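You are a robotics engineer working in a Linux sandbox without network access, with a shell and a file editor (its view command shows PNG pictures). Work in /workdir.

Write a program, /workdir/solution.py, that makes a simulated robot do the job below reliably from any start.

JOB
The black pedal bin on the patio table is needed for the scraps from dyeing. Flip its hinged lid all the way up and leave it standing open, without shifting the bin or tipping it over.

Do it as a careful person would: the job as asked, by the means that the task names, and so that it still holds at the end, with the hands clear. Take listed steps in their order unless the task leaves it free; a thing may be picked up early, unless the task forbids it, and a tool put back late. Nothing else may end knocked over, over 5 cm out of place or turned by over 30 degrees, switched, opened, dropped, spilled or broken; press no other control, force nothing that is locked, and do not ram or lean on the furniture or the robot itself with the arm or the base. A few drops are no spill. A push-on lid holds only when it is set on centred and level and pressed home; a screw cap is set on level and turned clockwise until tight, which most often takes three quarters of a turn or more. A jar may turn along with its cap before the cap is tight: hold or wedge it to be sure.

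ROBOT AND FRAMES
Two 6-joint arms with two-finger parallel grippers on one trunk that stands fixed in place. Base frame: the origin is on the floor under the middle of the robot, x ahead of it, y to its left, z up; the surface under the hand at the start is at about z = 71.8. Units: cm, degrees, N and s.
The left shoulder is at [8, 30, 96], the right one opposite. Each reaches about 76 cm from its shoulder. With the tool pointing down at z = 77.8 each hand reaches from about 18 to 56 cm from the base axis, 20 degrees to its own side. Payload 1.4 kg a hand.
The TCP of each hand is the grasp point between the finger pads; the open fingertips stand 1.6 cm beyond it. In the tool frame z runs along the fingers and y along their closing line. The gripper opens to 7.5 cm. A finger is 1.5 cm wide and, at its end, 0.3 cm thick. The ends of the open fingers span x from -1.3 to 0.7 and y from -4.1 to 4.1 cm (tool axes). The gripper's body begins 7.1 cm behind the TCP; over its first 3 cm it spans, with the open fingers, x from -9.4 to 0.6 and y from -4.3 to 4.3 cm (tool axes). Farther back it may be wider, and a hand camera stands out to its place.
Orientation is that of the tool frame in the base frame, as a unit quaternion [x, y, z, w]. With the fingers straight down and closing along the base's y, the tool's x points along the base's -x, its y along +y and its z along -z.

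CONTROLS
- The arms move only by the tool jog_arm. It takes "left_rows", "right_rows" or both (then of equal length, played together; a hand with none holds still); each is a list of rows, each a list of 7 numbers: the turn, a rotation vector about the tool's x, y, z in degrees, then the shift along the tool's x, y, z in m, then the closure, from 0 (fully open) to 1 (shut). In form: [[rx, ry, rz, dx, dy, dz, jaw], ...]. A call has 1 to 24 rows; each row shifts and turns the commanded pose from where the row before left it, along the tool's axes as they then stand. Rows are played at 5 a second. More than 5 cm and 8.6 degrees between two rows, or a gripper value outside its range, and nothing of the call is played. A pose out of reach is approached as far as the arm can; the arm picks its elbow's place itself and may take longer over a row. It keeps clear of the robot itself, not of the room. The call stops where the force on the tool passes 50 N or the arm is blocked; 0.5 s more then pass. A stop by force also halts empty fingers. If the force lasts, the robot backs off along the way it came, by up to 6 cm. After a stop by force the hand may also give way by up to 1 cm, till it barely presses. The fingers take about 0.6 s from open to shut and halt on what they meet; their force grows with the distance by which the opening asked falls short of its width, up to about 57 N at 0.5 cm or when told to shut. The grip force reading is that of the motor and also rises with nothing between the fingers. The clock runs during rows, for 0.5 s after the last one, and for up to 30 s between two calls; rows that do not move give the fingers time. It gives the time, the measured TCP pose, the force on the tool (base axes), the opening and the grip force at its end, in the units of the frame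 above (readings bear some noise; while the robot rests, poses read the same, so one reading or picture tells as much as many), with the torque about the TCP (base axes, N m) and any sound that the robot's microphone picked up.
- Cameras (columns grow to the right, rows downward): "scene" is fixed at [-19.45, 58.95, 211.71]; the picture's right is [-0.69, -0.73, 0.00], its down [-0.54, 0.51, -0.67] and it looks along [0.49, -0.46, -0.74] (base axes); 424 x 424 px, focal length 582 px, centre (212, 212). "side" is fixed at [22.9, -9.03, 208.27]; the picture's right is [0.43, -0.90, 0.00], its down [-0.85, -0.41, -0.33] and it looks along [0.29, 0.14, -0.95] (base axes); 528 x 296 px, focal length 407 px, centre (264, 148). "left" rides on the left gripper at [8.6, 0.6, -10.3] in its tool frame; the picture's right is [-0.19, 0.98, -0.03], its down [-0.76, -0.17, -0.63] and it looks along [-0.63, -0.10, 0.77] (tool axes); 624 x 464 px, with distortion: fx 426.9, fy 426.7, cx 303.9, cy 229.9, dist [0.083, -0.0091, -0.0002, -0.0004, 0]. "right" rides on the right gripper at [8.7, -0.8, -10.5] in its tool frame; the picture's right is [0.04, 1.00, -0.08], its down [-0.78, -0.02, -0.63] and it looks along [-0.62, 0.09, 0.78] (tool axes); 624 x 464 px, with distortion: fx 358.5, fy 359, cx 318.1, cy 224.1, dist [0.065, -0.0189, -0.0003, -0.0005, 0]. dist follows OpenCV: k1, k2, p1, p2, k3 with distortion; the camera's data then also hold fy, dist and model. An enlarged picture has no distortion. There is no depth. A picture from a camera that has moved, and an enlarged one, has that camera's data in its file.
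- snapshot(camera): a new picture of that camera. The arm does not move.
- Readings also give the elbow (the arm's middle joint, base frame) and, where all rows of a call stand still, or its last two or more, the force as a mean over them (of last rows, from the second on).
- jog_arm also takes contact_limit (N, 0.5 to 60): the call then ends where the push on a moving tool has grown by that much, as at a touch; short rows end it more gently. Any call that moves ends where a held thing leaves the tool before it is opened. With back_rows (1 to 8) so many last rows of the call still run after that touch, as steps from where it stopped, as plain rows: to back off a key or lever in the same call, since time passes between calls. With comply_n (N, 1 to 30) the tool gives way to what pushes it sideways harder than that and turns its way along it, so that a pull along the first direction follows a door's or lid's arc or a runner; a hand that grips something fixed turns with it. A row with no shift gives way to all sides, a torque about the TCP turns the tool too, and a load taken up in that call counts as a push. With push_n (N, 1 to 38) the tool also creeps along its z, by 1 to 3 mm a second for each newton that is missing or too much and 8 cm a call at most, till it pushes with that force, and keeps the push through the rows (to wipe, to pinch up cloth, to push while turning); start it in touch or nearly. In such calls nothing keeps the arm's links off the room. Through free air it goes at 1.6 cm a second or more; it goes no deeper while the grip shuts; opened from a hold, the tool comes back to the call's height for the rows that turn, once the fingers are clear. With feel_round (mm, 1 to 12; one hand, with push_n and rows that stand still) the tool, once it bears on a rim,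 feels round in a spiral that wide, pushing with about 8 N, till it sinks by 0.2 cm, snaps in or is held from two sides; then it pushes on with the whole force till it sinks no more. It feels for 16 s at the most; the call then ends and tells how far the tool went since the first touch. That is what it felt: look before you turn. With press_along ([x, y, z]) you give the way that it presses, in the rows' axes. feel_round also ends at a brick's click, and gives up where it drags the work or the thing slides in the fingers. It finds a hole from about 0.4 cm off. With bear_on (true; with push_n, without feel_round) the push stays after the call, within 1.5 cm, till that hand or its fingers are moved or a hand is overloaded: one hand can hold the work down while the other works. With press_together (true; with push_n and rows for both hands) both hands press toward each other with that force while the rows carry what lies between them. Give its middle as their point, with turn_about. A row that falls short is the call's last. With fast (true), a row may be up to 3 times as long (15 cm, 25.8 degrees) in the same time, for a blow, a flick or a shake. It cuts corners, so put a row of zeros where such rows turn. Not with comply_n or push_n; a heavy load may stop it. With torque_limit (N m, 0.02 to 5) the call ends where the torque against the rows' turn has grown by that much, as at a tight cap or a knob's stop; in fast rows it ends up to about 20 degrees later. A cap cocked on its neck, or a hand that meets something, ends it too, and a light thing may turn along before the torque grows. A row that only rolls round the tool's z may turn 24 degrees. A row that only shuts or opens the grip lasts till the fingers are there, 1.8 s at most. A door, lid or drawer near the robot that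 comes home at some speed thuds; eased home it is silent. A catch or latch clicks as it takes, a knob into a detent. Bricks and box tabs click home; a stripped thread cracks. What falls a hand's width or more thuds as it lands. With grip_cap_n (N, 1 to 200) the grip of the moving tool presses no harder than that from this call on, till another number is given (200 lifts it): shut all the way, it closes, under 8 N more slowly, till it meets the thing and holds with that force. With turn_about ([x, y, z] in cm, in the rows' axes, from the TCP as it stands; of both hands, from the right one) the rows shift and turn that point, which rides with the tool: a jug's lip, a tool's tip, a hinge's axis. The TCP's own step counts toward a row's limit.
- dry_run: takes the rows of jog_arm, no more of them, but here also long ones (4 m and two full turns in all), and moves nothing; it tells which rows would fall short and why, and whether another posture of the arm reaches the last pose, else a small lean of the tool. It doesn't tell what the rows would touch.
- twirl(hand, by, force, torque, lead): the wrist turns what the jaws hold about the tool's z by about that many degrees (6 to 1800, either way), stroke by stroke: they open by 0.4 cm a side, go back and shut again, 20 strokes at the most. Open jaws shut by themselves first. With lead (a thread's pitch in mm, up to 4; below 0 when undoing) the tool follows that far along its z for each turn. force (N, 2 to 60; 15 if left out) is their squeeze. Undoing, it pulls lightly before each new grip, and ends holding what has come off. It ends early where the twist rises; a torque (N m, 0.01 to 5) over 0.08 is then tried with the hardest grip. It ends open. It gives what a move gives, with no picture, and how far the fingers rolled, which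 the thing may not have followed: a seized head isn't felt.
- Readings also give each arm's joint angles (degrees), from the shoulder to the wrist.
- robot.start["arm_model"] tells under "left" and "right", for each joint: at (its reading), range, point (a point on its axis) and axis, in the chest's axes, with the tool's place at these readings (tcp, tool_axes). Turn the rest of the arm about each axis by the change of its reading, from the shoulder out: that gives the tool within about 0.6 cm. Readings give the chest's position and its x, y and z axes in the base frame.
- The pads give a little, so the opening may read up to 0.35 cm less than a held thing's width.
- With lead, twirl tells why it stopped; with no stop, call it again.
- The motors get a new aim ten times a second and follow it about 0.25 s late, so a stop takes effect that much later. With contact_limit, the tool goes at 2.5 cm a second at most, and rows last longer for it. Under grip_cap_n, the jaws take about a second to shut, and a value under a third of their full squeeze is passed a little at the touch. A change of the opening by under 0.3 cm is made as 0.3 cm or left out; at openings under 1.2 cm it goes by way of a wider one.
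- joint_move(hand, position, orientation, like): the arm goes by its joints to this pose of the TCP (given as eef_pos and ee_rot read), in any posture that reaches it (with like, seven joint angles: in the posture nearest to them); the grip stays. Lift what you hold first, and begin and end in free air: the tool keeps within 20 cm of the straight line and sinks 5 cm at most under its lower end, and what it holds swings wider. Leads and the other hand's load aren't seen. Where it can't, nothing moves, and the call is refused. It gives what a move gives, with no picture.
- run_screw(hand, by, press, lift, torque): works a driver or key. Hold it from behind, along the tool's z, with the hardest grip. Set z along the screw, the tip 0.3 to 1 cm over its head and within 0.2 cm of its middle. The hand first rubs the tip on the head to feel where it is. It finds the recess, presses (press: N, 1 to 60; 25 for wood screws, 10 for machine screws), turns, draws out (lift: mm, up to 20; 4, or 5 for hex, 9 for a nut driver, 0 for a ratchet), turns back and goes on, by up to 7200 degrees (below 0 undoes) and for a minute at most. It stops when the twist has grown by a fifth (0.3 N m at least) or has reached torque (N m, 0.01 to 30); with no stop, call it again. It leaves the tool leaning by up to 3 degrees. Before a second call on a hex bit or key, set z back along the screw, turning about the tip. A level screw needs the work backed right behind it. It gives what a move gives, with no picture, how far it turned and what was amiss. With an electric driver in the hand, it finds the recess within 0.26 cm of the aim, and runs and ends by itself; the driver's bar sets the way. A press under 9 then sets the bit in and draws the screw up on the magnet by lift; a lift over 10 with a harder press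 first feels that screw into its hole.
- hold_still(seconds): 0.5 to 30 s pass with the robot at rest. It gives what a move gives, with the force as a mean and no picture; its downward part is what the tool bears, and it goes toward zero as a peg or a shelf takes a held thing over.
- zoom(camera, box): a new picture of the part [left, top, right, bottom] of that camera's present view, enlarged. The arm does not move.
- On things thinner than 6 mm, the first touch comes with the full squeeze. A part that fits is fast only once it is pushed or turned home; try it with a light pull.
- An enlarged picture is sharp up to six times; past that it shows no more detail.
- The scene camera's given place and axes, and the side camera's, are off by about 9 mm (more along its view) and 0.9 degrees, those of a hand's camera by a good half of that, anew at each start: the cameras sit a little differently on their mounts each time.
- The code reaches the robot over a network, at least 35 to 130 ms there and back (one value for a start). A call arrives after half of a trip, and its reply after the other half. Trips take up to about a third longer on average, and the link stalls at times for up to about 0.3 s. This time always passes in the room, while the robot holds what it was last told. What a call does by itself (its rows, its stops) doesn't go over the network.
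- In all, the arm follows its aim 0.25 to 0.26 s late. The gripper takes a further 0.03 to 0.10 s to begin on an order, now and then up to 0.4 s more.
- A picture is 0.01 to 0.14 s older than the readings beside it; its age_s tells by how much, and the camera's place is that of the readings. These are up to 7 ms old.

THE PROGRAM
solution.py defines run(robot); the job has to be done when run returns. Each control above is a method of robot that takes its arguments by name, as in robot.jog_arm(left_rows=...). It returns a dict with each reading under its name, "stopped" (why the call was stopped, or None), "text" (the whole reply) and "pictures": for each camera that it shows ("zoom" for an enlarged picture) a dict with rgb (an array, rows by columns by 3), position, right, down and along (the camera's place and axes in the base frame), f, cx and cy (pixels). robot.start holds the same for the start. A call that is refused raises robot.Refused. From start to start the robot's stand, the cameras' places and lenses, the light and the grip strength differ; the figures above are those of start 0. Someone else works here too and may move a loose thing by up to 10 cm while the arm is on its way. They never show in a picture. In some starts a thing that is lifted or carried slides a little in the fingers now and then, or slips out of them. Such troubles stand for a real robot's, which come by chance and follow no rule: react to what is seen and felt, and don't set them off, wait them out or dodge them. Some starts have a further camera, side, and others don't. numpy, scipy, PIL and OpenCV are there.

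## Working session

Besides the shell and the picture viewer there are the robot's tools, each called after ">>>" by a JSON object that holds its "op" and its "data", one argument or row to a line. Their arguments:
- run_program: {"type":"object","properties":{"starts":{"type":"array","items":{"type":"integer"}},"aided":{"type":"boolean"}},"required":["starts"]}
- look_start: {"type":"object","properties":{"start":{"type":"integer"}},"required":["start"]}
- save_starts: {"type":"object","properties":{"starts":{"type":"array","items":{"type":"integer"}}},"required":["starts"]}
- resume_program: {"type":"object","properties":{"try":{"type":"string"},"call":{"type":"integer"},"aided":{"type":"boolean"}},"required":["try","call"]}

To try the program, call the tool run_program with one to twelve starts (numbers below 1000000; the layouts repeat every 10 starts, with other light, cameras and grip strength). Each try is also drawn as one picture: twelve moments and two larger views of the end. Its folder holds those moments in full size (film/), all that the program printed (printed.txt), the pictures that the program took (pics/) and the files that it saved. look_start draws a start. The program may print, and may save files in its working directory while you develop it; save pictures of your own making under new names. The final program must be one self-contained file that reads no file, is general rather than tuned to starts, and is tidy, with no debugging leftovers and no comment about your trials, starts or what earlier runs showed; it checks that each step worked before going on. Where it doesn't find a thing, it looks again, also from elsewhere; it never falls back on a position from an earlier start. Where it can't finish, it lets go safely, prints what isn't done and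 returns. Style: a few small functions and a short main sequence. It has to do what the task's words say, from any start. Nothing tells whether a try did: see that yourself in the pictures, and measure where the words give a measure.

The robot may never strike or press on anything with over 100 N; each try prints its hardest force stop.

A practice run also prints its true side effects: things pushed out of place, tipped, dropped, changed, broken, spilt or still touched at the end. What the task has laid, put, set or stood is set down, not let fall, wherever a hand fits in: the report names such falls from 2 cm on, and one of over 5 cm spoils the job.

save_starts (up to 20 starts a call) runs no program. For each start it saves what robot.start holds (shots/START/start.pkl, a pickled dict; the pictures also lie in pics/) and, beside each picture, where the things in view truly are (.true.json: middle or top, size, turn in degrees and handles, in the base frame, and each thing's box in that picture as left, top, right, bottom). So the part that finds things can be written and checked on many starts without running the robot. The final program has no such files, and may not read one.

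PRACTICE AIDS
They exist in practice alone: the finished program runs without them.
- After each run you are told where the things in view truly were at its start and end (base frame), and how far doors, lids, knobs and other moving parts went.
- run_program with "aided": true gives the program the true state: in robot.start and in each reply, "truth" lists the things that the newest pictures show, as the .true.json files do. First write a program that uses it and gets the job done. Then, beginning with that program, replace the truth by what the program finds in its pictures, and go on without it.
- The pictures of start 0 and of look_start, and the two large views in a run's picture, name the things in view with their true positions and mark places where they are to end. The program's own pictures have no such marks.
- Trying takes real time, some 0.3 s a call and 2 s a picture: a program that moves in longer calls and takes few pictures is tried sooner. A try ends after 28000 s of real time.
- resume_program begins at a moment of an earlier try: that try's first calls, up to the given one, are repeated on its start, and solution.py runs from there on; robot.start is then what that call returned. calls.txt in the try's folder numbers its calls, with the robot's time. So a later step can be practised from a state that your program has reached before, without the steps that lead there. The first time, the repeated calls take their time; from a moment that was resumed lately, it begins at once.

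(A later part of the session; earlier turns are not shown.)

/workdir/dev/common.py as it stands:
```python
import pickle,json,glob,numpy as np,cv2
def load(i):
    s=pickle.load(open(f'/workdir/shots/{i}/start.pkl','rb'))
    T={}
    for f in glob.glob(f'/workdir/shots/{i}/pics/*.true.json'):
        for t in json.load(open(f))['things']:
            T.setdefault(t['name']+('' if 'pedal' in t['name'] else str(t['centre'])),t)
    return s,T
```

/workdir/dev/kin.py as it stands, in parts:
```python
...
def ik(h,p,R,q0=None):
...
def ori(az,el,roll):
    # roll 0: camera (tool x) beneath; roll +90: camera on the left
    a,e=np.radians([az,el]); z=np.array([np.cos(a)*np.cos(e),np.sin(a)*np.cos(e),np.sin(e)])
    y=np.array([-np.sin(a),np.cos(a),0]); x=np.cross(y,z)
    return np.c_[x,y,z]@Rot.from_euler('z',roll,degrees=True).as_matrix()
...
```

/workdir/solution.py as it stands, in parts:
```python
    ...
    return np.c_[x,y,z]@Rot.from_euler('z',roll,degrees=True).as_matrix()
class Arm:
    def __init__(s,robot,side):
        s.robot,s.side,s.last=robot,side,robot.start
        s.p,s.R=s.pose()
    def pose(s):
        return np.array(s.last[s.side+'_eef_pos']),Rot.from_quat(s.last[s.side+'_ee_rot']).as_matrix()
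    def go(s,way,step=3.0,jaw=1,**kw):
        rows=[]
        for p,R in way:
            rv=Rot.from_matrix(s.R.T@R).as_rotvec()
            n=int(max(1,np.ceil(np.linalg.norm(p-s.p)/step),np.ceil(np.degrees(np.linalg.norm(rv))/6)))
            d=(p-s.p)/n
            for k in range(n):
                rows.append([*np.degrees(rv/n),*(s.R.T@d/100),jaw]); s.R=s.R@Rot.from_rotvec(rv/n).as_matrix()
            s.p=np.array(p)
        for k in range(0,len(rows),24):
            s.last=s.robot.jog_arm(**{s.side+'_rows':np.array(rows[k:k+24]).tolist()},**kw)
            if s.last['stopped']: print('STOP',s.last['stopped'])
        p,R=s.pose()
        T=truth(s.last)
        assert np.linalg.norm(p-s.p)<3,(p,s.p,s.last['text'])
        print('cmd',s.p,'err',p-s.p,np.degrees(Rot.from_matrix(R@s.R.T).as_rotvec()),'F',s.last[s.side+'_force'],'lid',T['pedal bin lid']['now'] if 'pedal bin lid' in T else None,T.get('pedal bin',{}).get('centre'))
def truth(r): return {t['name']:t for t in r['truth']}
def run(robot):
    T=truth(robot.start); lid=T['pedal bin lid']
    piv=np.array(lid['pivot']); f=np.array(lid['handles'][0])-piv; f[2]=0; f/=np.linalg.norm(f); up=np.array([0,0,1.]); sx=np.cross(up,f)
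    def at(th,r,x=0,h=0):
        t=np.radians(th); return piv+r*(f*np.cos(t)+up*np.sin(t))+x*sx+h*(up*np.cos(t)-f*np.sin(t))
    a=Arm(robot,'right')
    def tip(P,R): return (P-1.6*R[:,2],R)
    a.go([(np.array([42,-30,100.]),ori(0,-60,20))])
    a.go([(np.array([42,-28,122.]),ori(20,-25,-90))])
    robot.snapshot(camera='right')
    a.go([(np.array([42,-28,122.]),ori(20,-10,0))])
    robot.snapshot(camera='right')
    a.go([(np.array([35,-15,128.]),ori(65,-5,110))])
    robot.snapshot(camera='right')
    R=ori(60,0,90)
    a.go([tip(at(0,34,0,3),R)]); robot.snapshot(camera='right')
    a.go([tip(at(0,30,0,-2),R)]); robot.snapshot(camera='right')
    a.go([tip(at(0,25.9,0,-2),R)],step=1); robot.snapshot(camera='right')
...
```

View /workdir/dev/m.png

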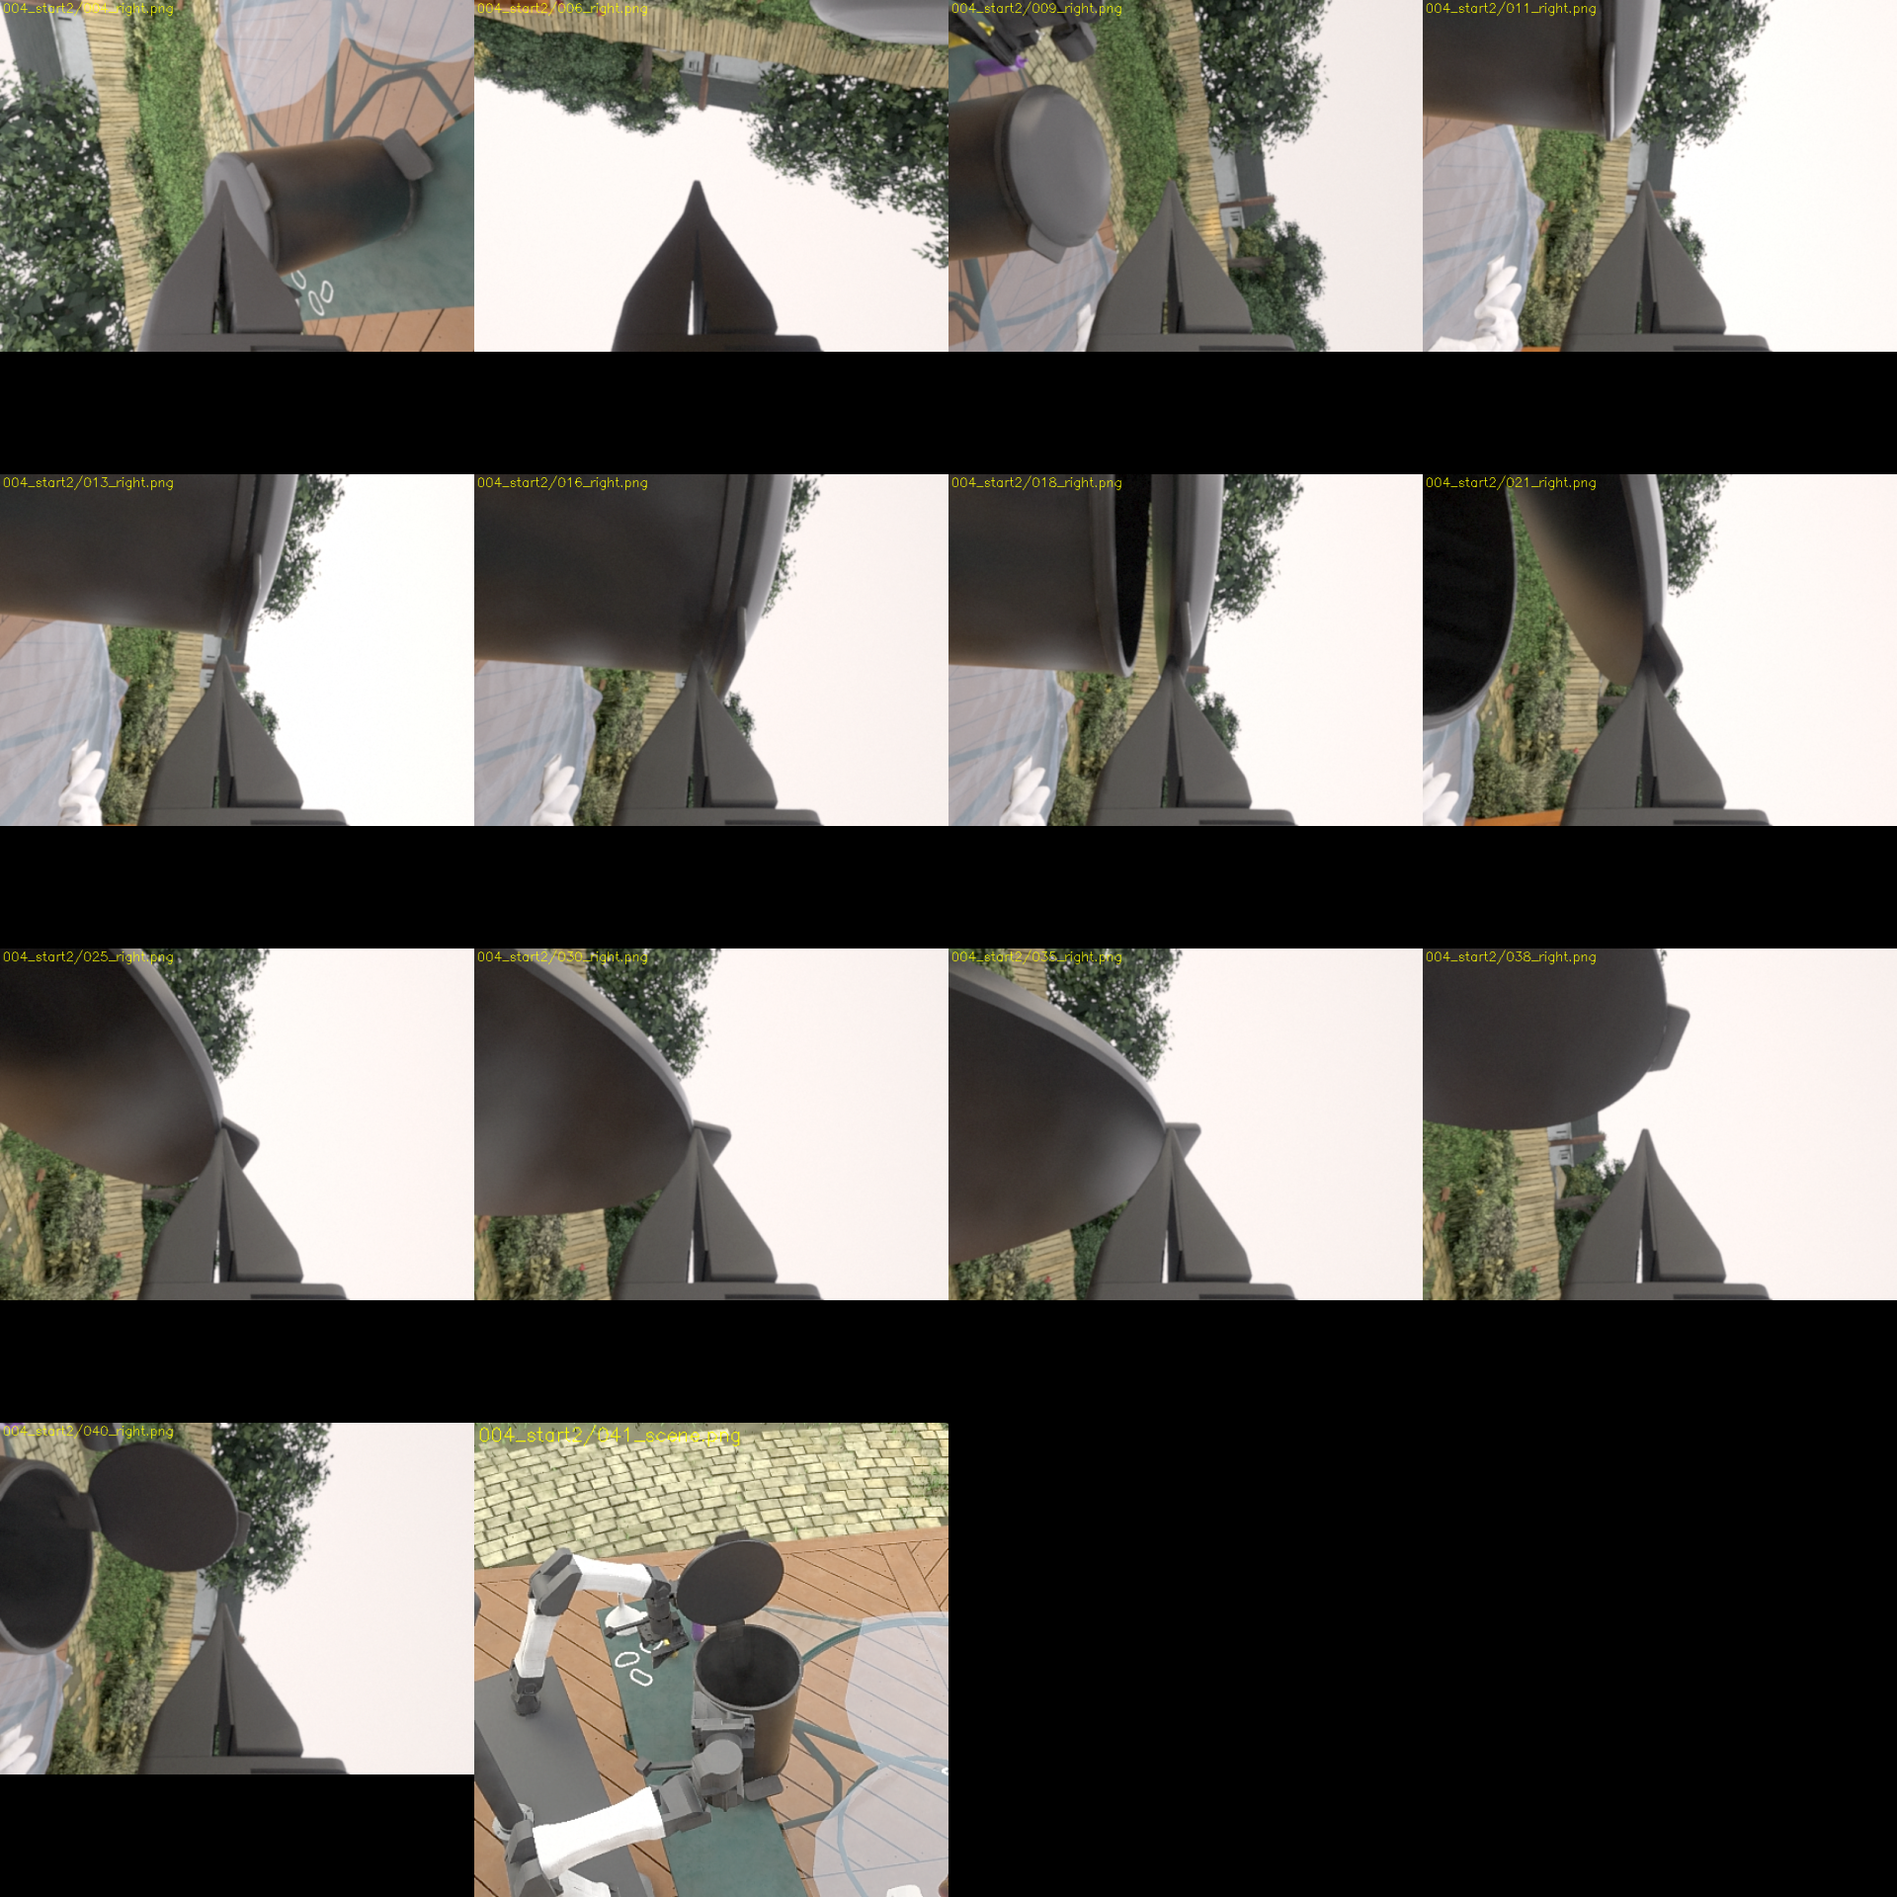

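View /workdir/runs/004_start2/film.png

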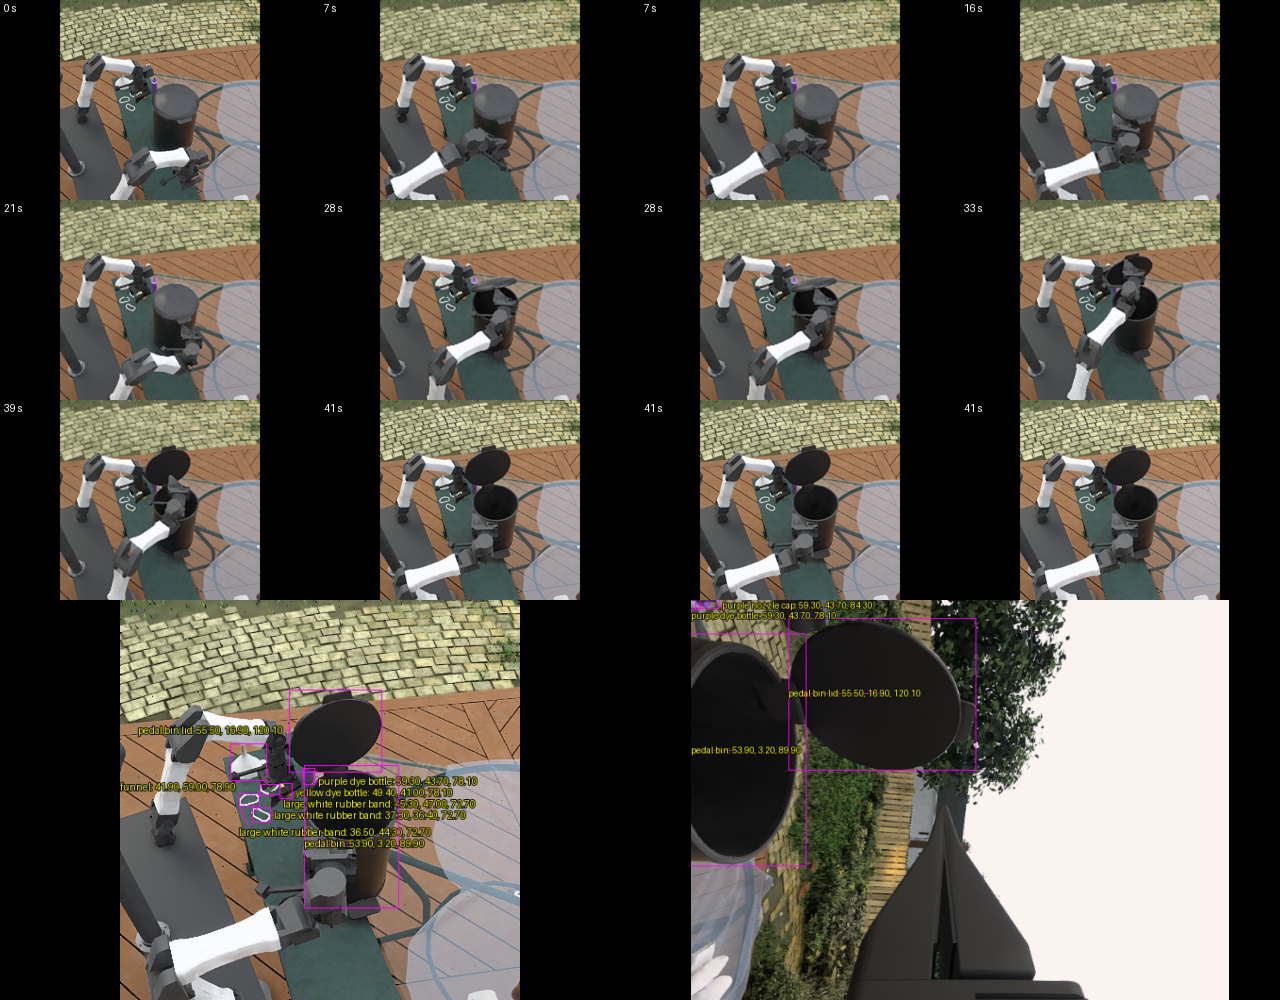

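```bash
cd /workdir/dev; cat > t1.py <<'E'
from kin import *
for h in ('left','right'):
  A=[]
  for i in range(20):
    s,T=load(i);p=s['pictures'][h];R=Rot.from_quat(s[h+'_ee_rot']).as_matrix()
    A.append([p['f'],p['cx'],p['cy'],p['dist'][0]*100,*p['rgb'].shape[:2],*(R.T@(p['position']-s[h+'_eef_pos'])),*(100*R.T@p['along']),*(100*R.T@p['right'])])
  A=np.array(A);print(h,'\n',A.min(0),'\n',A.max(0))
up=np.array([0,0,1.]);f=np.array([0,-1.,0]);sx=np.array([1.,0,0])
for c in ([50,1,106.2],[60,12.5,107.7],[60,0,107],[50,12,107]):
  print(c);piv=np.array(c)+[0,12.5,0];q=None
  for th in (0,20,45,60,70,80,97):
    t=np.radians(th);u=f*np.cos(t)+up*np.sin(t);n=up*np.cos(t)-f*np.sin(t)
    R=ori(np.interp(th,[60,90],[60,55]),np.interp(th,[12,60],[-5,30]),90)
    r=np.interp(th,[68,86],[25.8,18.5]);x=np.interp(th,[68,86],[-1,-7])
    U=piv+r*u+x*sx;L=U-4.3*R[:,1]; d=max(0,(L-piv)@n+.45)
    p=(U+L)/2-d*n-1.6*R[:,2]
    q,e=ik('right',p,R,q);print('  ',th,p,q,round(e,1))
def cam(p,R):
    v=R@np.array([-.62,0,.78]);return p+R@[8.7,0,-10.5], np.degrees([np.arctan2(v[1],v[0]),np.arcsin(v[2])])
for p,o in (([30,38,120],(-60,-10,-90)),([32,40,118],(0,-10,90)),([32,40,115],(0,-20,90)),([30,38,112],(-10,-15,90)),([30,42,112],(-10,-15,90)),([28,34,115],(-50,0,-90))):
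    R=ori(*o);print(p,o,ik('left',np.array(p),R),cam(p,R))
E
python3 t1.py
```

```text
left 
 [342.7 294.8 222.2   7.2 464.  624.    7.9   0.3 -10.6 -66.2 -12.6  73.8 -20.9  97.8  -6.6] 
 [434.4 329.5 243.4  10.  464.  624.    8.9   1.4 -10.  -53.6   0.2  83.8   0.1 100.    9. ]
right 
 [341.2 295.5 223.3   5.6 464.  624.    7.9  -1.4 -10.6 -67.5   0.6  73.7   4.1  97.9  -8.5] 
 [440.6 328.6 244.3  10.  464.  624.    9.   -0.2 -10.  -53.9  10.9  83.9  20.   99.9   9. ]
[50, 1, 106.2]
   0 [ 48.1 -13.8 104.2] [ -0.6  16.7 121.7 -38.3  29.8  81.2] 0.0
   20 [ 48.2 -12.1 112.9] [  2.   10.8 115.1 -37.5  32.   91.3] 0.0
   45 [ 48.6  -5.4 121.9] [ 12.8  15.6 107.4 -60.   46.1 109.4] 0.0
   60 [ 48.8   0.2 125.8] [ 21.4  22.9  97.6 -66.9  57.3 111.7] 0.0
   70 [ 48.2   3.8 126.7] [ 26.7  23.   94.7 -61.8  63.  107.1] 0.0
   80 [ 44.8   8.1 123.9] [ 34.3  22.2 102.  -66.2  70.8 101.6] 0.0
   97 [ 42.8  12.9 122.2] [ 41.6  25.5 100.9 -67.1  78.4  96.8] 0.0
[60, 12.5, 107.7]
   0 [ 58.1  -2.3 105.7] [ 13.1  37.2  87.3 -27.2  43.4  84.7] 0.0
   20 [ 58.2  -0.6 114.4] [ 15.   34.7  77.5 -23.5  45.   90.8] 0.0
   45 [ 58.6   6.1 123.4] [ 22.6  44.7  58.5 -36.7  55.  104. ] 0.0
   60 [ 58.8  11.7 127.3] [ 28.7  68.6  13.8 -26.4  63.4 106.9] 0.1
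   70 [ 58.2  15.3 128.2] [ 32.8  67.6  13.8 -23.2  69.5 103.1] 1.2
   80 [ 54.8  19.6 125.4] [ 38.2  65.1  24.6 -31.1  74.1  99.5] 0.0
   97 [ 52.8  24.4 123.7] [ 43.7  72.4  13.8 -26.3  80.6  95.6] 0.5
[60, 0, 107]
   0 [ 58.1 -14.8 105. ] [ -1.7  35.   91.7 -26.3  28.7  80.8] 0.0
   20 [ 58.2 -13.1 113.7] [  0.4  31.2  84.9 -27.8  30.4  91.4] 0.0
   45 [ 58.6  -6.4 122.7] [  9.1  36.5  75.4 -50.6  42.8 111.9] 0.0
   60 [ 58.8  -0.8 126.6] [ 16.3  44.6  61.8 -55.   53.3 115.5] 0.0
   70 [ 58.2   2.8 127.5] [ 20.7  44.4  59.4 -49.9  58.1 111.1] 0.0
   80 [ 54.8   7.1 124.7] [ 26.9  39.9  73.  -56.5  64.5 106. ] 0.0
   97 [ 52.8  11.9 123. ] [ 33.2  41.1  74.3 -57.3  71.2 101.3] 0.0
[50, 12, 107]
   0 [ 48.1  -2.8 105. ] [ 15.7  18.8 117.6 -39.5  46.   85.2] 0.0
   20 [ 48.2  -1.1 113.7] [ 18.1  14.1 108.9 -34.2  48.1  90.8] 0.0
   45 [ 48.6   5.6 122.7] [ 27.1  22.2  95.4 -49.9  59.1 101.9] 0.0
   60 [ 48.8  11.2 126.6] [ 33.9  33.   79.7 -55.4  67.6 103.8] 0.0
   70 [ 48.2  14.8 127.5] [ 38.3  35.7  72.8 -50.1  72.7 100.3] 0.0
   80 [ 44.8  19.1 124.7] [ 45.   36.6  77.6 -54.8  79.9  95.9] 0.0
   97 [ 42.8  23.9 123. ] [ 50.9  42.3  71.9 -54.2  86.4  92.1] 0.0
[30, 38, 120] (-60, -10, -90) (array([-45.6,  -0.2,  88. ,  88. ,   9. ,   1.6]), np.float64(7.4874983416033665)) (array([ 17.3,  42.6, 121.8]), array([-21.1,  -7.8]))
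[32, 40, 118] (0, -10, 90) (array([-30.2, -52.9, 132.2,  22.2,  60.3, -95.8]), np.float64(5.0624464024829164e-11)) (array([ 21.7,  48.7, 119.8]), array([-38.9,  -7.8]))
[32, 40, 115] (0, -20, 90) (array([ -28.4,  -49.4,  129. ,   32.9,   63.5, -100.5]), np.float64(6.161322712126278e-12)) (array([ 22.1,  48.7, 118.6]), array([-40.2, -15.5]))
[30, 38, 112] (-10, -15, 90) (array([ -41. ,  -58.1,  140.3,   30.9,   41.3, -107.7]), np.float64(5.573671580071137e-12)) (array([ 21.5,  48.3, 114.7]), array([-49.5, -11.6]))
[30, 42, 112] (-10, -15, 90) (array([ -54.4,  -48.7,  137. ,   33.2,   29.5, -118. ]), np.float64(0.07486022071360678)) (array([ 21.5,  52.3, 114.7]), array([-49.5, -11.6]))
[28, 34, 115] (-50, 0, -90) (array([-47.9,  -7.9, 110.3,  88. ,   2. , -10.5]), np.float64(4.007724026999449)) (array([ 14.6,  36.5, 115. ]), array([-11.5,   0. ]))
```

```bash
cd /workdir/dev; cat > t1.py <<'E'
from kin import *
up=np.array([0,0,1.]);f=np.array([0,-1.,0]);sx=np.array([1.,0,0])
for c in ([50,1,106.2],[60,12.5,107.7],[60,-3,107]):
  print(c);piv=np.array(c)+[0,12.5,0];q=None
  for th in (0,25,35,45,52,60,70,85,97):
    t=np.radians(th);u=f*np.cos(t)+up*np.sin(t);n=up*np.cos(t)-f*np.sin(t)
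    R=ori(np.interp(th,[25,90],[60,50]),np.interp(th,[20,55],[0,25]),np.interp(th,[25,48],[90,25]))
    r=np.interp(th,[52,80],[25.6,18.5]);x=np.interp(th,[52,80],[0,-1]);g=np.interp(th,[22,34],[0,7.5])
    U=piv+r*u+x*sx;L=U-g*R[:,1]*np.sign(R[2,1]); d=max(0,(L-piv)@n+.45)
    p=(U+L)/2-d*n-1.6*R[:,2]
    q,e=ik('right',p,R,q);print('  ',th,p,q,round(e,1),'L',np.array([(L-piv)@sx,(L-piv)@u,(L-piv)@n]),R[2,1].round(1))
def cam(p,R):
    v=R@np.array([-.62,0,.78]);return p+R@[8.7,0,-10.5], np.degrees([np.arctan2(v[1],v[0]),np.arcsin(v[2])])
for p,o in (([26,33,108],(-15,-40,0)),([28,32,108],(-15,-40,0)),([28,32,112],(-20,-35,0)),([29,33,110],(-20,-35,0))):
    R=ori(*o);print(p,o,ik('left',np.array(p),R),cam(p,R))
for p,o in (([33,-14,124],(70,-5,108)),([33,-14,122],(70,0,105))):
    R=ori(*o);print(p,o,ik('right',np.array(p),R),cam(p,R))
E
python3 t1.py
```

```text
[50, 1, 106.2]
   0 [ 49.2 -13.5 105.8] [ -0.1  20.  120.4 -50.4  29.9  90. ] 0.0 L [ 0.  25.6  0. ] 1.0
   25 [ 49.2 -11.  116. ] [  3.5  11.9 109.7 -38.   33.7  95.4] 0.0 L [ 0.1 24.7 -1.7] 1.0
   35 [ 51.   -9.2 117.3] [  6.5  14.6 106.3 -48.   39.3  75.1] 0.0 L [ 3.7 22.5 -5.8] 0.9
   45 [ 52.1  -7.1 121.8] [ 10.8  13.3 100.9 -49.1  46.7  51.2] 0.0 L [ 5.9 24.5 -4.4] 0.5
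   52 [ 52.3  -4.9 124.3] [ 14.8  13.8  98.5 -51.5  52.7  43.7] 0.0 L [ 6.3 25.  -4. ] 0.4
   60 [ 52.   -0.9 124.5] [ 20.8  15.6  97.2 -52.1  59.7  40.8] 0.0 L [ 6.  22.5 -3.9] 0.4
   70 [ 51.6   3.6 123.9] [ 27.3  18.1  94.9 -50.4  66.8  36.5] 0.0 L [ 5.6 19.4 -3.8] 0.4
   85 [ 51.1   9.1 122.5] [ 34.8  23.   90.9 -49.8  75.5  31.9] 0.0 L [ 5.1 15.9 -3.5] 0.4
   97 [ 51.1  13.  122.4] [ 39.   27.8  83.9 -47.1  80.   29.7] 0.0 L [ 5.1 15.2 -3. ] 0.4
[60, 12.5, 107.7]
   0 [ 59.2  -2.  107.2] [ 13.2  40.1  84.4 -34.5  43.2  90. ] 0.0 L [ 0.  25.6  0. ] 1.0
   25 [ 59.2   0.5 117.5] [ 15.9  37.6  68.7 -21.3  46.   93.5] 0.0 L [ 0.1 24.7 -1.7] 1.0
   35 [ 61.    2.3 118.8] [ 17.9  42.   60.8 -26.9  50.3  70.8] 0.0 L [ 3.7 22.5 -5.8] 0.9
   45 [ 62.1   4.4 123.3] [ 21.1  45.2  48.6 -25.4  56.2  45.9] 0.0 L [ 5.9 24.5 -4.4] 0.5
   52 [ 62.3   6.6 125.8] [ 24.1  49.2  39.7 -25.3  61.   38.5] 0.0 L [ 6.3 25.  -4. ] 0.4
   60 [ 62.   10.6 126. ] [ 28.4  57.4  25.7 -20.5  66.4  36.8] 0.0 L [ 6.  22.5 -3.9] 0.4
   70 [ 61.6  15.1 125.4] [ 33.3  64.7  13.8 -15.2  73.   33.6] 0.9 L [ 5.6 19.4 -3.8] 0.4
   85 [ 61.1  20.6 124. ] [ 38.9  67.2  13.8 -17.3  81.   30. ] 2.7 L [ 5.1 15.9 -3.5] 0.4
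   97 [ 61.1  24.5 123.9] [ 42.1  68.3  13.8 -18.6  85.2  28.1] 4.8 L [ 5.1 15.2 -3. ] 0.4
[60, -3, 107]
   0 [ 59.2 -17.5 106.5] [ -4.8  38.3  89.2 -37.5  25.2  90. ] 0.0 L [ 0.  25.6  0. ] 1.0
   25 [ 59.2 -15.  116.8] [ -1.9  33.1  78.3 -28.9  28.3  96.7] 0.0 L [ 0.1 24.7 -1.7] 1.0
   35 [ 61.  -13.2 118.1] [  0.6  36.   74.  -39.6  33.7  78.2] 0.0 L [ 3.7 22.5 -5.8] 0.9
   45 [ 62.1 -11.1 122.6] [  4.   35.4  68.4 -41.9  40.6  55.6] 0.0 L [ 5.9 24.5 -4.4] 0.5
   52 [ 62.3  -8.9 125.1] [  7.2  35.5  66.4 -44.4  46.2  48.8] 0.0 L [ 6.3 25.  -4. ] 0.4
   60 [ 62.   -4.9 125.3] [ 12.2  35.9  66.6 -44.8  52.3  46.1] 0.0 L [ 6.  22.5 -3.9] 0.4
   70 [ 61.6  -0.4 124.7] [ 17.8  36.6  66.3 -42.6  58.5  41.6] 0.0 L [ 5.6 19.4 -3.8] 0.4
   85 [ 61.1   5.1 123.3] [ 24.5  39.4  64.2 -41.1  66.4  36.8] 0.0 L [ 5.1 15.9 -3.5] 0.4
   97 [ 61.1   9.  123.2] [ 28.6  43.9  56.4 -37.   70.7  34.4] 0.0 L [ 5.1 15.2 -3. ] 0.4
[26, 33, 108] (-15, -40, 0) (array([-28.1, -41.1, 117.1,  63. ,  58.5, -31. ]), np.float64(1.4458239927569286e-12)) (array([ 12.8,  36.5, 108.1]), array([-15. ,  -1.5]))
[28, 32, 108] (-15, -40, 0) (array([-20.2, -39.2, 117.4,  57.6,  63.8, -24.4]), np.float64(1.756833557397585e-14)) (array([ 14.8,  35.5, 108.1]), array([-15. ,  -1.5]))
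[28, 32, 112] (-20, -35, 0) (array([-26.6, -36.6, 108.7,  63.4,  53.5, -31.2]), np.float64(4.4219850895969477e-13)) (array([ 15.2,  36.6, 110.9]), array([-20. ,   3.5]))
[29, 33, 110] (-20, -35, 0) (array([-28.4, -35.8, 113.5,  58.9,  52.2, -32.8]), np.float64(7.160679888278503e-14)) (array([ 16.2,  37.6, 108.9]), array([-20. ,   3.5]))
[33, -14, 124] (70, -5, 108) (array([ -2.5, -18.9, 110.8,  14.3,  18.2,  92.5]), np.float64(1.2787834275181652e-13)) (array([ 21.7, -20.8, 127.6]), array([ 32.2, -15. ]))
[33, -14, 122] (70, 0, 105) (array([ -2.4, -20.6, 124. , -13.4,  17.6, 105. ]), np.float64(2.3261460220351194e-14)) (array([ 21.5, -21. , 124.3]), array([32.5, -9.2]))
```

```bash
cd /workdir/dev; cat > t1.py <<'E'
from kin import *
up=np.array([0,0,1.]);f=np.array([0,-1.,0]);sx=np.array([1.,0,0])
for c in ([50,1,106.2],[60,12.5,107.7],[60,-3,107]):
  print(c);piv=np.array(c)+[0,12.5,0];q=None
  for th in (0,25,35,45,52,60,70,85,97):
    t=np.radians(th);u=f*np.cos(t)+up*np.sin(t);n=up*np.cos(t)-f*np.sin(t)
    R=ori(np.interp(th,[20,45],[65,55]),np.interp(th,[20,55],[0,25]),np.interp(th,[28,48],[-90,-30]))
    r=np.interp(th,[52,80],[25.6,21.5]);x=np.interp(th,[52,80],[0,-1]);g=np.interp(th,[22,34],[0,7.5])
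    U=piv+r*u+x*sx;L=U+g*R[:,1]; d=max(0,(L-piv)@n+.45)
    p=(U+L)/2-d*n-1.6*R[:,2]
    q,e=ik('right',p,R,q);print('  ',th,p,q,round(e,1),'L',np.array([(L-piv)@sx,(L-piv)@u,(L-piv)@n]))
def cam(p,R):
    v=R@np.array([-.62,0,.78]);return p+R@[8.7,0,-10.5], np.degrees([np.arctan2(v[1],v[0]),np.arcsin(v[2])])
for p,o in (([40,-30,120],(42,-12,-100)),([40,-32,110],(10,0,0)),([52,-30,105],(65,0,-90)),([60,-33,105],(65,0,-90)),([50,-28,105],(65,0,-90))):
    R=ori(*o);print(p,o,ik('right',np.array(p),R),cam(p,R))
E
python3 t1.py
```

```text
[50, 1, 106.2]
   0 [ 49.3 -13.6 105.8] [  5.7   8.4 135.8 -54.2  30.7 -90. ] 0.0 L [ 0.  25.6  0. ]
   25 [ 49.3 -11.1 116. ] [ 10.9  -1.7 124.4 -38.5  38.  -85.4] 0.0 L [ 0.1 24.7 -1.7]
   35 [ 48.4  -7.6 117.1] [ 18.8  -2.  125.6 -47.5  50.6 -60.1] 0.0 L [-1.6 19.6 -4.2]
   45 [ 47.2  -3.9 121.2] [ 25.4  -2.7 119.2 -46.8  61.9 -29.1] 0.0 L [-3.9 19.2  0. ]
   52 [ 46.9  -2.7 122.7] [ 26.6  -0.5 117.8 -52.8  64.  -18.1] 0.0 L [-4.5 19.8  1.7]
   60 [ 46.7  -0.1 123.4] [ 30.9   2.2 115.1 -54.3  68.3 -19.3] 0.0 L [-4.7 19.   2.7]
   70 [ 46.3   3.2 124. ] [ 35.7   5.  110.5 -51.8  72.6 -21.6] 0.0 L [-5.1 18.1  3.6]
   85 [ 46.    7.8 124.8] [ 41.6  10.2 102.6 -48.4  77.9 -24.3] 0.0 L [-5.4 17.7  4.7]
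   97 [ 46.   11.6 125.9] [ 45.6  15.5  93.4 -44.3  81.5 -26. ] 0.0 L [-5.4 18.7  5.4]
[60, 12.5, 107.7]
   0 [ 59.3  -2.1 107.2] [ 19.2  29.6 101.8 -41.4  44.2 -90. ] 0.0 L [ 0.  25.6  0. ]
   25 [ 59.3   0.4 117.5] [ 22.9  25.   88.1 -27.8  49.9 -87. ] 0.0 L [ 0.1 24.7 -1.7]
   35 [ 58.4   3.9 118.6] [ 28.4  26.3  87.  -35.6  60.  -62.7] 0.0 L [-1.6 19.6 -4.2]
   45 [ 57.2   7.6 122.7] [ 32.9  28.2  77.4 -34.8  69.  -31.9] 0.0 L [-3.9 19.2  0. ]
   52 [ 56.9   8.8 124.2] [ 33.6  30.6  74.4 -39.4  70.4 -21.4] 0.0 L [-4.5 19.8  1.7]
   60 [ 56.7  11.4 124.9] [ 36.4  34.6  68.4 -39.1  73.2 -21.9] 0.0 L [-4.7 19.   2.7]
   70 [ 56.3  14.7 125.5] [ 39.7  39.6  58.7 -34.1  76.1 -23.4] 0.0 L [-5.1 18.1  3.6]
   85 [ 56.   19.3 126.3] [ 43.7  50.7  37.4 -23.5  79.8 -25.2] 0.0 L [-5.4 17.7  4.7]
   97 [ 56.   23.1 127.4] [ 46.6  63.   13.8 -13.1  82.4 -26.4] 1.8 L [-5.4 18.7  5.4]
[60, -3, 107]
   0 [ 59.3 -17.6 106.5] [ -1.   25.7 109.7 -45.4  24.  -90. ] 0.0 L [ 0.  25.6  0. ]
   25 [ 59.3 -15.1 116.8] [  2.9  17.9 100.3 -35.3  30.1 -83.8] 0.0 L [ 0.1 24.7 -1.7]
   35 [ 58.4 -11.6 117.9] [  8.9  16.4 103.5 -46.4  41.1 -56.5] 0.0 L [-1.6 19.6 -4.2]
   45 [ 57.2  -7.9 122. ] [ 14.1  14.8  98.6 -46.5  51.4 -24.1] 0.0 L [-3.9 19.2  0. ]
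   52 [ 56.9  -6.7 123.5] [ 15.2  16.7  97.  -52.4  53.9 -12.1] 0.0 L [-4.5 19.8  1.7]
   60 [ 56.7  -4.1 124.2] [ 19.   18.2  94.9 -53.1  57.8 -12.9] 0.0 L [-4.7 19.   2.7]
   70 [ 56.3  -0.8 124.8] [ 23.3  19.7  91.3 -49.7  61.6 -15.4] 0.0 L [-5.1 18.1  3.6]
   85 [ 56.    3.8 125.6] [ 29.   23.2  84.4 -45.   66.6 -18.4] 0.0 L [-5.4 17.7  4.7]
   97 [ 56.    7.6 126.7] [ 33.2  27.7  75.1 -39.5  70.3 -20.4] 0.0 L [-5.4 18.7  5.4]
[40, -30, 120] (42, -12, -100) (array([ -21.2,  -30. ,  119.6,   21.8,   29.5, -118. ]), np.float64(0.8003033202282743)) (array([ 38.3, -43. , 123.7]), array([ 81.5, -15.5]))
[40, -32, 110] (10, 0, 0) (array([-15.5, -37.9, 147.2, -19.3,  64.5,   0. ]), np.float64(3.0655888044067854e-14)) (array([ 29.7, -33.8, 101.3]), array([10. , 38.3]))
[52, -30, 105] (65, 0, -90) (array([-20.7,  18.7, 124.4, -53.1,   4.3, -90. ]), np.float64(1.4602341934821005e-14)) (array([ 55.4, -43.2, 105. ]), array([103.5,   0. ]))
[60, -33, 105] (65, 0, -90) (array([-20.7,  34.2, 100.2, -44.4,   4.3, -90. ]), np.float64(2.1880071475160764e-12)) (array([ 63.4, -46.2, 105. ]), array([103.5,   0. ]))
[50, -28, 105] (65, 0, -90) (array([-18.8,  14.1, 130.8, -54.9,   6.2, -90. ]), np.float64(1.4582467617606913e-13)) (array([ 53.4, -41.2, 105. ]), array([103.5,   0. ]))
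```

```bash
cd /workdir; python3 - <<'E'
s=open('solution.py').read()
head=s[:s.index('class Arm')]
s=head+'''
class Arm:
    def __init__(s,robot,side):
        s.robot,s.side,s.last=robot,side,robot.start
        s.p,s.R=s.pose(); s.gap=7.5
    def pose(s):
        return np.array(s.last[s.side+'_eef_pos']),Rot.from_quat(s.last[s.side+'_ee_rot']).as_matrix()
    def go(s,way,step=3.0,say=None):
        rows=[]
        for p,R,gap in way:
            p=np.array(p,float)
            rv=Rot.from_matrix(s.R.T@R).as_rotvec()
            n=int(max(1,np.ceil(np.linalg.norm(p-s.p)/step),np.ceil(np.degrees(np.linalg.norm(rv))/6)))
            d=(p-s.p)/n
            for k in range(n):
                rows.append([*np.degrees(rv/n),*(s.R.T@d/100),np.clip(1-(s.gap+(gap-s.gap)*(k+1)/n)/7.5,0,1)]); s.R=s.R@Rot.from_rotvec(rv/n).as_matrix()
            s.p=p; s.gap=gap
        for k in range(0,len(rows),24):
            s.last=s.robot.jog_arm(**{s.side+'_rows':np.array(rows[k:k+24]).tolist()})
            if s.last['stopped']: print('STOP',s.last['stopped'])
        p,R=s.pose()
        T=truth(s.last)
        assert np.linalg.norm(p-s.p)<3.5,(p,s.p,s.last['text'])
        if say is not None: print(say,'e',(p-s.p).round(1),'lid',T['pedal bin lid']['now'] if 'pedal bin lid' in T else None,T.get('pedal bin',{}).get('centre'),file=LOG)
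    def snap(s,name):
        r=s.robot.snapshot(camera=s.side)
        D[name]=dict(pic=r['pictures'][s.side],pose=s.pose(),gap=s.last[s.side+'_finger_gap'],truth={k:v for k,v in truth(r).items() if 'pedal' in k})
D={}
def truth(r): return {t['name']:t for t in r['truth']}
def run(robot):
    global LOG
    LOG=open('log.txt','w')
    try: main(robot)
    finally:
        pickle.dump(D,open('data.pkl','wb')); LOG.close()
def main(robot):
    a=Arm(robot,'right'); l=Arm(robot,'left')
    l.go([([34,31,98],ori(0,-75,0),7.5),([28,32,111],ori(-22,-42,0),7.5)],say='L'); l.snap('left0')
    a.go([([40,-31,98],ori(0,-60,0),7.5),([40,-32,112],ori(10,-5,0),7.5)]); a.snap('sky')
    a.go([([42,-30,120],ori(38,-15,-92),0)],say='S'); a.snap('survey')
    T=truth(a.last); lid=T.get('pedal bin lid') or truth(robot.start)['pedal bin lid']
    piv=np.array(lid['pivot']); f=np.array(lid['handles'][0])-piv; f[2]=0; f/=np.linalg.norm(f); up=np.array([0,0,1.]); sx=np.cross(up,f)
    def front(r,h,az): 
        R=ori(az,0,-90); return (piv+r*f+h*up-1.6*R[:,2],R,0)
    def arc(th):
        t=np.radians(th);u=f*np.cos(t)+up*np.sin(t);n=up*np.cos(t)-f*np.sin(t)
        R=ori(np.interp(th,[20,45],[65,55]),np.interp(th,[20,55],[0,25]),np.interp(th,[28,48],[-90,-38]))
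        r=np.interp(th,[56,82],[25.9,19.5]);x=np.interp(th,[56,82],[0,-1.5]);g=np.interp(th,[22,34],[0,7.5])
        U=piv+r*u+x*sx;L=U+g*R[:,1]; d=max(0.3,(L-piv)@n+.75)
        return ((U+L)/2-d*n-1.6*R[:,2],R,g)
    a.go([front(40,6,50)]); a.snap('mid')
    a.go([front(30,-2,65)]); a.snap('near')
    a.go([front(26.2,-2,65)],step=1,say='under'); a.snap('under')
    a.go([arc(t) for t in range(0,21,2)],step=1,say=20); l.snap('left20')
    for t0 in range(20,80,12):
        a.go([arc(t) for t in range(t0+2,t0+13,2)],step=1.2,say=t0+12)
    l.snap('left80')
    for t in range(88,103,2):
        a.go([arc(t)],step=.5,say=t); l.snap(f'left{t}')
        T=truth(a.last)
        if abs(T['pedal bin lid']['pivot'][1]-piv[1])>0.35: break
    p,R,g=arc(80)
    a.go([(p,R,g)],step=.5); a.go([(p-10*R[:,2],R,g),([42,-30,120],ori(38,-5,-90),0)],say='end'); a.snap('end'); l.snap('leftend')
'''
open('solution.py','w').write(s)
E
```

```text
(no output)
```

>>> {"op": "run_program", "data": {
  "starts": [5,7,8],
  "aided": true
}}

```text
start 5: the program ran to its end; ended at 44 s after 38 calls; force stops 0; side effects: none; picture: runs/005_start5/film.png
truly, at the start (base frame, cm): pedal bin lid middle [59.4, 9.0, 109.0], turned to -0.0 degrees (shut 0.0, open 94.0); large white rubber band middle [39.7, 40.3, 72.7], its own corners [[37.3, 42.5, 72.7], [39.7, 37.2, 72.7], [42.6, 38.2, 72.7], [39.6, 43.3, 72.7]], 100% lying open; yellow nozzle cap middle [50.7, 46.1, 84.3], turned -80.0 degrees; yellow dye bottle middle [50.7, 46.1, 78.1], turned -80.0 degrees; large white rubber band middle [37.5, 48.0, 72.7], its own corners [[34.9, 46.0, 72.7], [40.7, 46.7, 72.7], [39.3, 50.2, 72.7], [35.1, 49.7, 72.7]], 100% lying open; large white rubber band middle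 [45.9, 51.7, 72.7], its own corners [[45.4, 54.8, 72.7], [42.8, 50.4, 72.7], [46.0, 48.6, 72.7], [49.6, 52.8, 72.7]], 100% lying open; pedal bin middle [59.4, 9.1, 89.9], turned 0.0 degrees; purple nozzle cap middle [60.4, 51.5, 84.3], turned 21.0 degrees; purple dye bottle middle [60.4, 51.5, 78.1], turned 21.0 degrees; pedal middle [59.3, -5.9, 76.5], turned to -0.0 degrees (shut 0.0, open 6.0); funnel middle [41.3, 63.2, 78.9], turned 10.0 degrees; white nozzle cap middle [53.4, 62.8, 84.3], turned -130.0 degrees; empty squeeze bottle middle [53.4, 62.8, 78.1], turned -130.0 degrees; torn card hang tab middle [80.0, -40.8, 73.6], its own corners [[77.5, -36.9, 73.1], [76.4, -42.6, 73.1], [82.9, -46.1, 72.9], [84.3, -38.6, 72.9]], 100% lying open
truly, at the end (base frame, cm): pedal bin lid middle [60.1, 24.4, 120.0], turned to 94.0 degrees (shut 0.0, open 94.0); yellow nozzle cap middle [50.7, 46.1, 84.3], turned -80.0 degrees; large white rubber band middle [39.7, 40.3, 72.7], its own corners [[37.3, 42.5, 72.7], [39.7, 37.2, 72.7], [42.6, 38.2, 72.7], [39.6, 43.3, 72.7]], 100% lying open; large white rubber band middle [37.5, 48.0, 72.7], its own corners [[34.9, 46.0, 72.7], [40.7, 46.7, 72.7], [39.3, 50.2, 72.7], [35.1, 49.7, 72.7]], 100% lying open; yellow dye bottle middle [50.7, 46.1, 78.1], turned -80.0 degrees
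truly, parts that move: pedal bin lid turns from 0 (shut) to 94 (open) degrees: -0 at the start, -0 to 94 on the way, 94 at the end; pedal turns from 0 (shut) to 6 (open) degrees: -0 at the start, -0 to -0 on the way, -0 at the end

start 7: the program ran to its end; ended at 44 s after 40 calls; force stops 0; side effects: none; picture: runs/005_start7/film.png
truly, at the start (base frame, cm): pedal bin lid middle [50.7, 10.9, 108.4], turned to -0.0 degrees (shut 0.0, open 94.0); yellow nozzle cap middle [40.4, 47.7, 83.7], turned -78.0 degrees; yellow dye bottle middle [40.4, 47.7, 77.5], turned -78.0 degrees; large white rubber band middle [29.7, 41.4, 72.1], its own corners [[27.1, 43.5, 72.1], [29.8, 38.3, 72.1], [32.7, 39.5, 72.1], [29.5, 44.4, 72.1]], 100% lying open; pedal bin middle [50.7, 11.0, 89.3], turned 2.0 degrees; purple nozzle cap middle [50.8, 54.9, 83.7], turned -4.0 degrees; large white rubber band middle [27.2, 49.0, 72.1], its own corners [[24.6, 46.9, 72.1], [30.4, 47.8, 72.1], [28.8, 51.3, 72.1], [24.7, 50.6, 72.1]], 100% lying open; large white rubber band middle [35.4, 53.0, 72.1], its own corners [[34.7, 56.2, 72.1], [32.3, 51.6, 72.1], [35.6, 50.0, 72.1], [39.0, 54.4, 72.1]], 100% lying open; purple dye bottle middle [50.8, 54.9, 77.5], turned -4.0 degrees; pedal middle [51.2, -3.9, 75.9], turned to -0.0 degrees (shut 0.0, open 6.0); funnel middle [30.3, 64.4, 78.3], turned 12.0 degrees; white nozzle cap middle [41.0, 67.9, 83.7], turned -86.0 degrees; torn card hang tab middle [73.4, -37.8, 73.0], its own corners [[70.7, -34.1, 72.5], [69.9, -39.9, 72.5], [76.5, -43.1, 72.3], [77.6, -35.5, 72.3]], 100% lying open; empty squeeze bottle middle [41.0, 67.9, 77.5], turned -86.0 degrees; pink nozzle cap middle [83.3, -38.2, 83.7], turned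 -88.0 degrees
truly, at the end (base frame, cm): pedal bin lid middle [50.4, 26.2, 119.4], turned to 94.0 degrees (shut 0.0, open 94.0); yellow nozzle cap middle [40.4, 47.7, 83.7], turned -78.0 degrees; yellow dye bottle middle [40.4, 47.7, 77.5], turned -78.0 degrees; large white rubber band middle [29.7, 41.4, 72.1], its own corners [[27.1, 43.5, 72.1], [29.8, 38.3, 72.1], [32.7, 39.5, 72.1], [29.5, 44.4, 72.1]], 100% lying open; large white rubber band middle [27.2, 49.0, 72.1], its own corners [[24.6, 46.9, 72.1], [30.4, 47.8, 72.1], [28.8, 51.3, 72.1], [24.7, 50.6, 72.1]], 100% lying open; purple nozzle cap middle [50.8, 54.9, 83.7], turned -4.0 degrees; pedal bin middle [50.1, 11.4, 89.3], turned -1.0 degrees; large white rubber band middle [35.4, 53.0, 72.1], its own corners [[34.7, 56.2, 72.1], [32.3, 51.6, 72.1], [35.6, 50.0, 72.1], [39.0, 54.4, 72.1]], 100% lying open
truly, parts that move: pedal bin lid turns from 0 (shut) to 94 (open) degrees: -0 at the start, -0 to 94 on the way, 94 at the end; pedal turns from 0 (shut) to 6 (open) degrees: -0 at the start, -0 to -0 on the way, -0 at the end

start 8: the program ran to its end; ended at 44 s after 40 calls; force stops 0; side effects: none; picture: runs/005_start8/film.png
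truly, at the start (base frame, cm): pedal bin lid middle [50.3, 0.9, 108.7], turned to -0.0 degrees (shut 0.0, open 94.0); yellow nozzle cap middle [43.2, 38.4, 84.0], turned -83.0 degrees; yellow dye bottle middle [43.2, 38.4, 77.8], turned -83.0 degrees; large white rubber band middle [32.1, 33.0, 72.5], its own corners [[29.7, 35.3, 72.5], [31.9, 29.9, 72.5], [34.9, 30.8, 72.5], [32.1, 36.0, 72.5]], 100% lying open; purple nozzle cap middle [46.4, 46.8, 84.0], turned 8.0 degrees; purple dye bottle middle [46.4, 46.8, 77.8], turned 8.0 degrees; large white rubber band middle [38.8, 44.1, 72.5], its own corners [[38.3, 47.3, 72.5], [35.5, 43.0, 72.5], [38.7, 41.1, 72.5], [42.5, 45.2, 72.5]], 100% lying open; large white rubber band middle [30.2, 40.8, 72.5], its own corners [[27.5, 38.9, 72.5], [33.3, 39.4, 72.5], [32.0, 43.0, 72.5], [27.9, 42.7, 72.5]], 100% lying open; pedal middle [49.6, -14.0, 76.3], turned to -0.0 degrees (shut 0.0, open 6.0); white nozzle cap middle [48.0, 53.6, 84.0], turned -48.0 degrees; empty squeeze bottle middle [48.0, 53.6, 77.8], turned -48.0 degrees; funnel middle [37.3, 55.3, 78.6], turned 28.0 degrees; pedal bin middle [50.3, 1.0, 89.6], turned -3.0 degrees; torn card hang tab middle [68.8, -49.7, 73.3], its own corners [[66.5, -45.7, 72.9], [65.1, -51.4, 72.9], [71.5, -55.1, 72.6], [73.1, -47.7, 72.6]], 100% lying open; pink nozzle cap middle [78.7, -50.9, 84.0], turned -93.0 degrees
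truly, at the end (base frame, cm): pedal bin lid middle [51.3, 16.0, 119.7], turned to 94.0 degrees (shut 0.0, open 94.0); yellow nozzle cap middle [43.2, 38.4, 84.0], turned -83.0 degrees; purple nozzle cap middle [46.4, 46.8, 84.0], turned 8.0 degrees; yellow dye bottle middle [43.2, 38.4, 77.8], turned -83.0 degrees; large white rubber band middle [32.1, 33.0, 72.5], its own corners [[29.7, 35.3, 72.5], [31.9, 29.9, 72.5], [34.9, 30.8, 72.5], [32.1, 36.0, 72.5]], 100% lying open; large white rubber band middle [30.2, 40.8, 72.5], its own corners [[27.5, 38.9, 72.5], [33.3, 39.4, 72.5], [32.0, 43.0, 72.5], [27.9, 42.7, 72.5]], 100% lying open; white nozzle cap middle [48.0, 53.6, 84.0], turned -48.0 degrees; purple dye bottle middle [46.4, 46.8, 77.8], turned 8.0 degrees; large white rubber band middle [38.8, 44.1, 72.5], its own corners [[38.3, 47.3, 72.5], [35.5, 43.0, 72.5], [38.7, 41.1, 72.5], [42.5, 45.2, 72.5]], 100% lying open; funnel middle [37.3, 55.3, 78.6], turned 28.0 degrees; empty squeeze bottle middle [48.0, 53.6, 77.8], turned -48.0 degrees
truly, parts that move: pedal bin lid turns from 0 (shut) to 94 (open) degrees: -0 at the start, -0 to 94 on the way, 94 at the end; pedal turns from 0 (shut) to 6 (open) degrees: -0 at the start, -0 to -0 on the way, -0 at the end
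```

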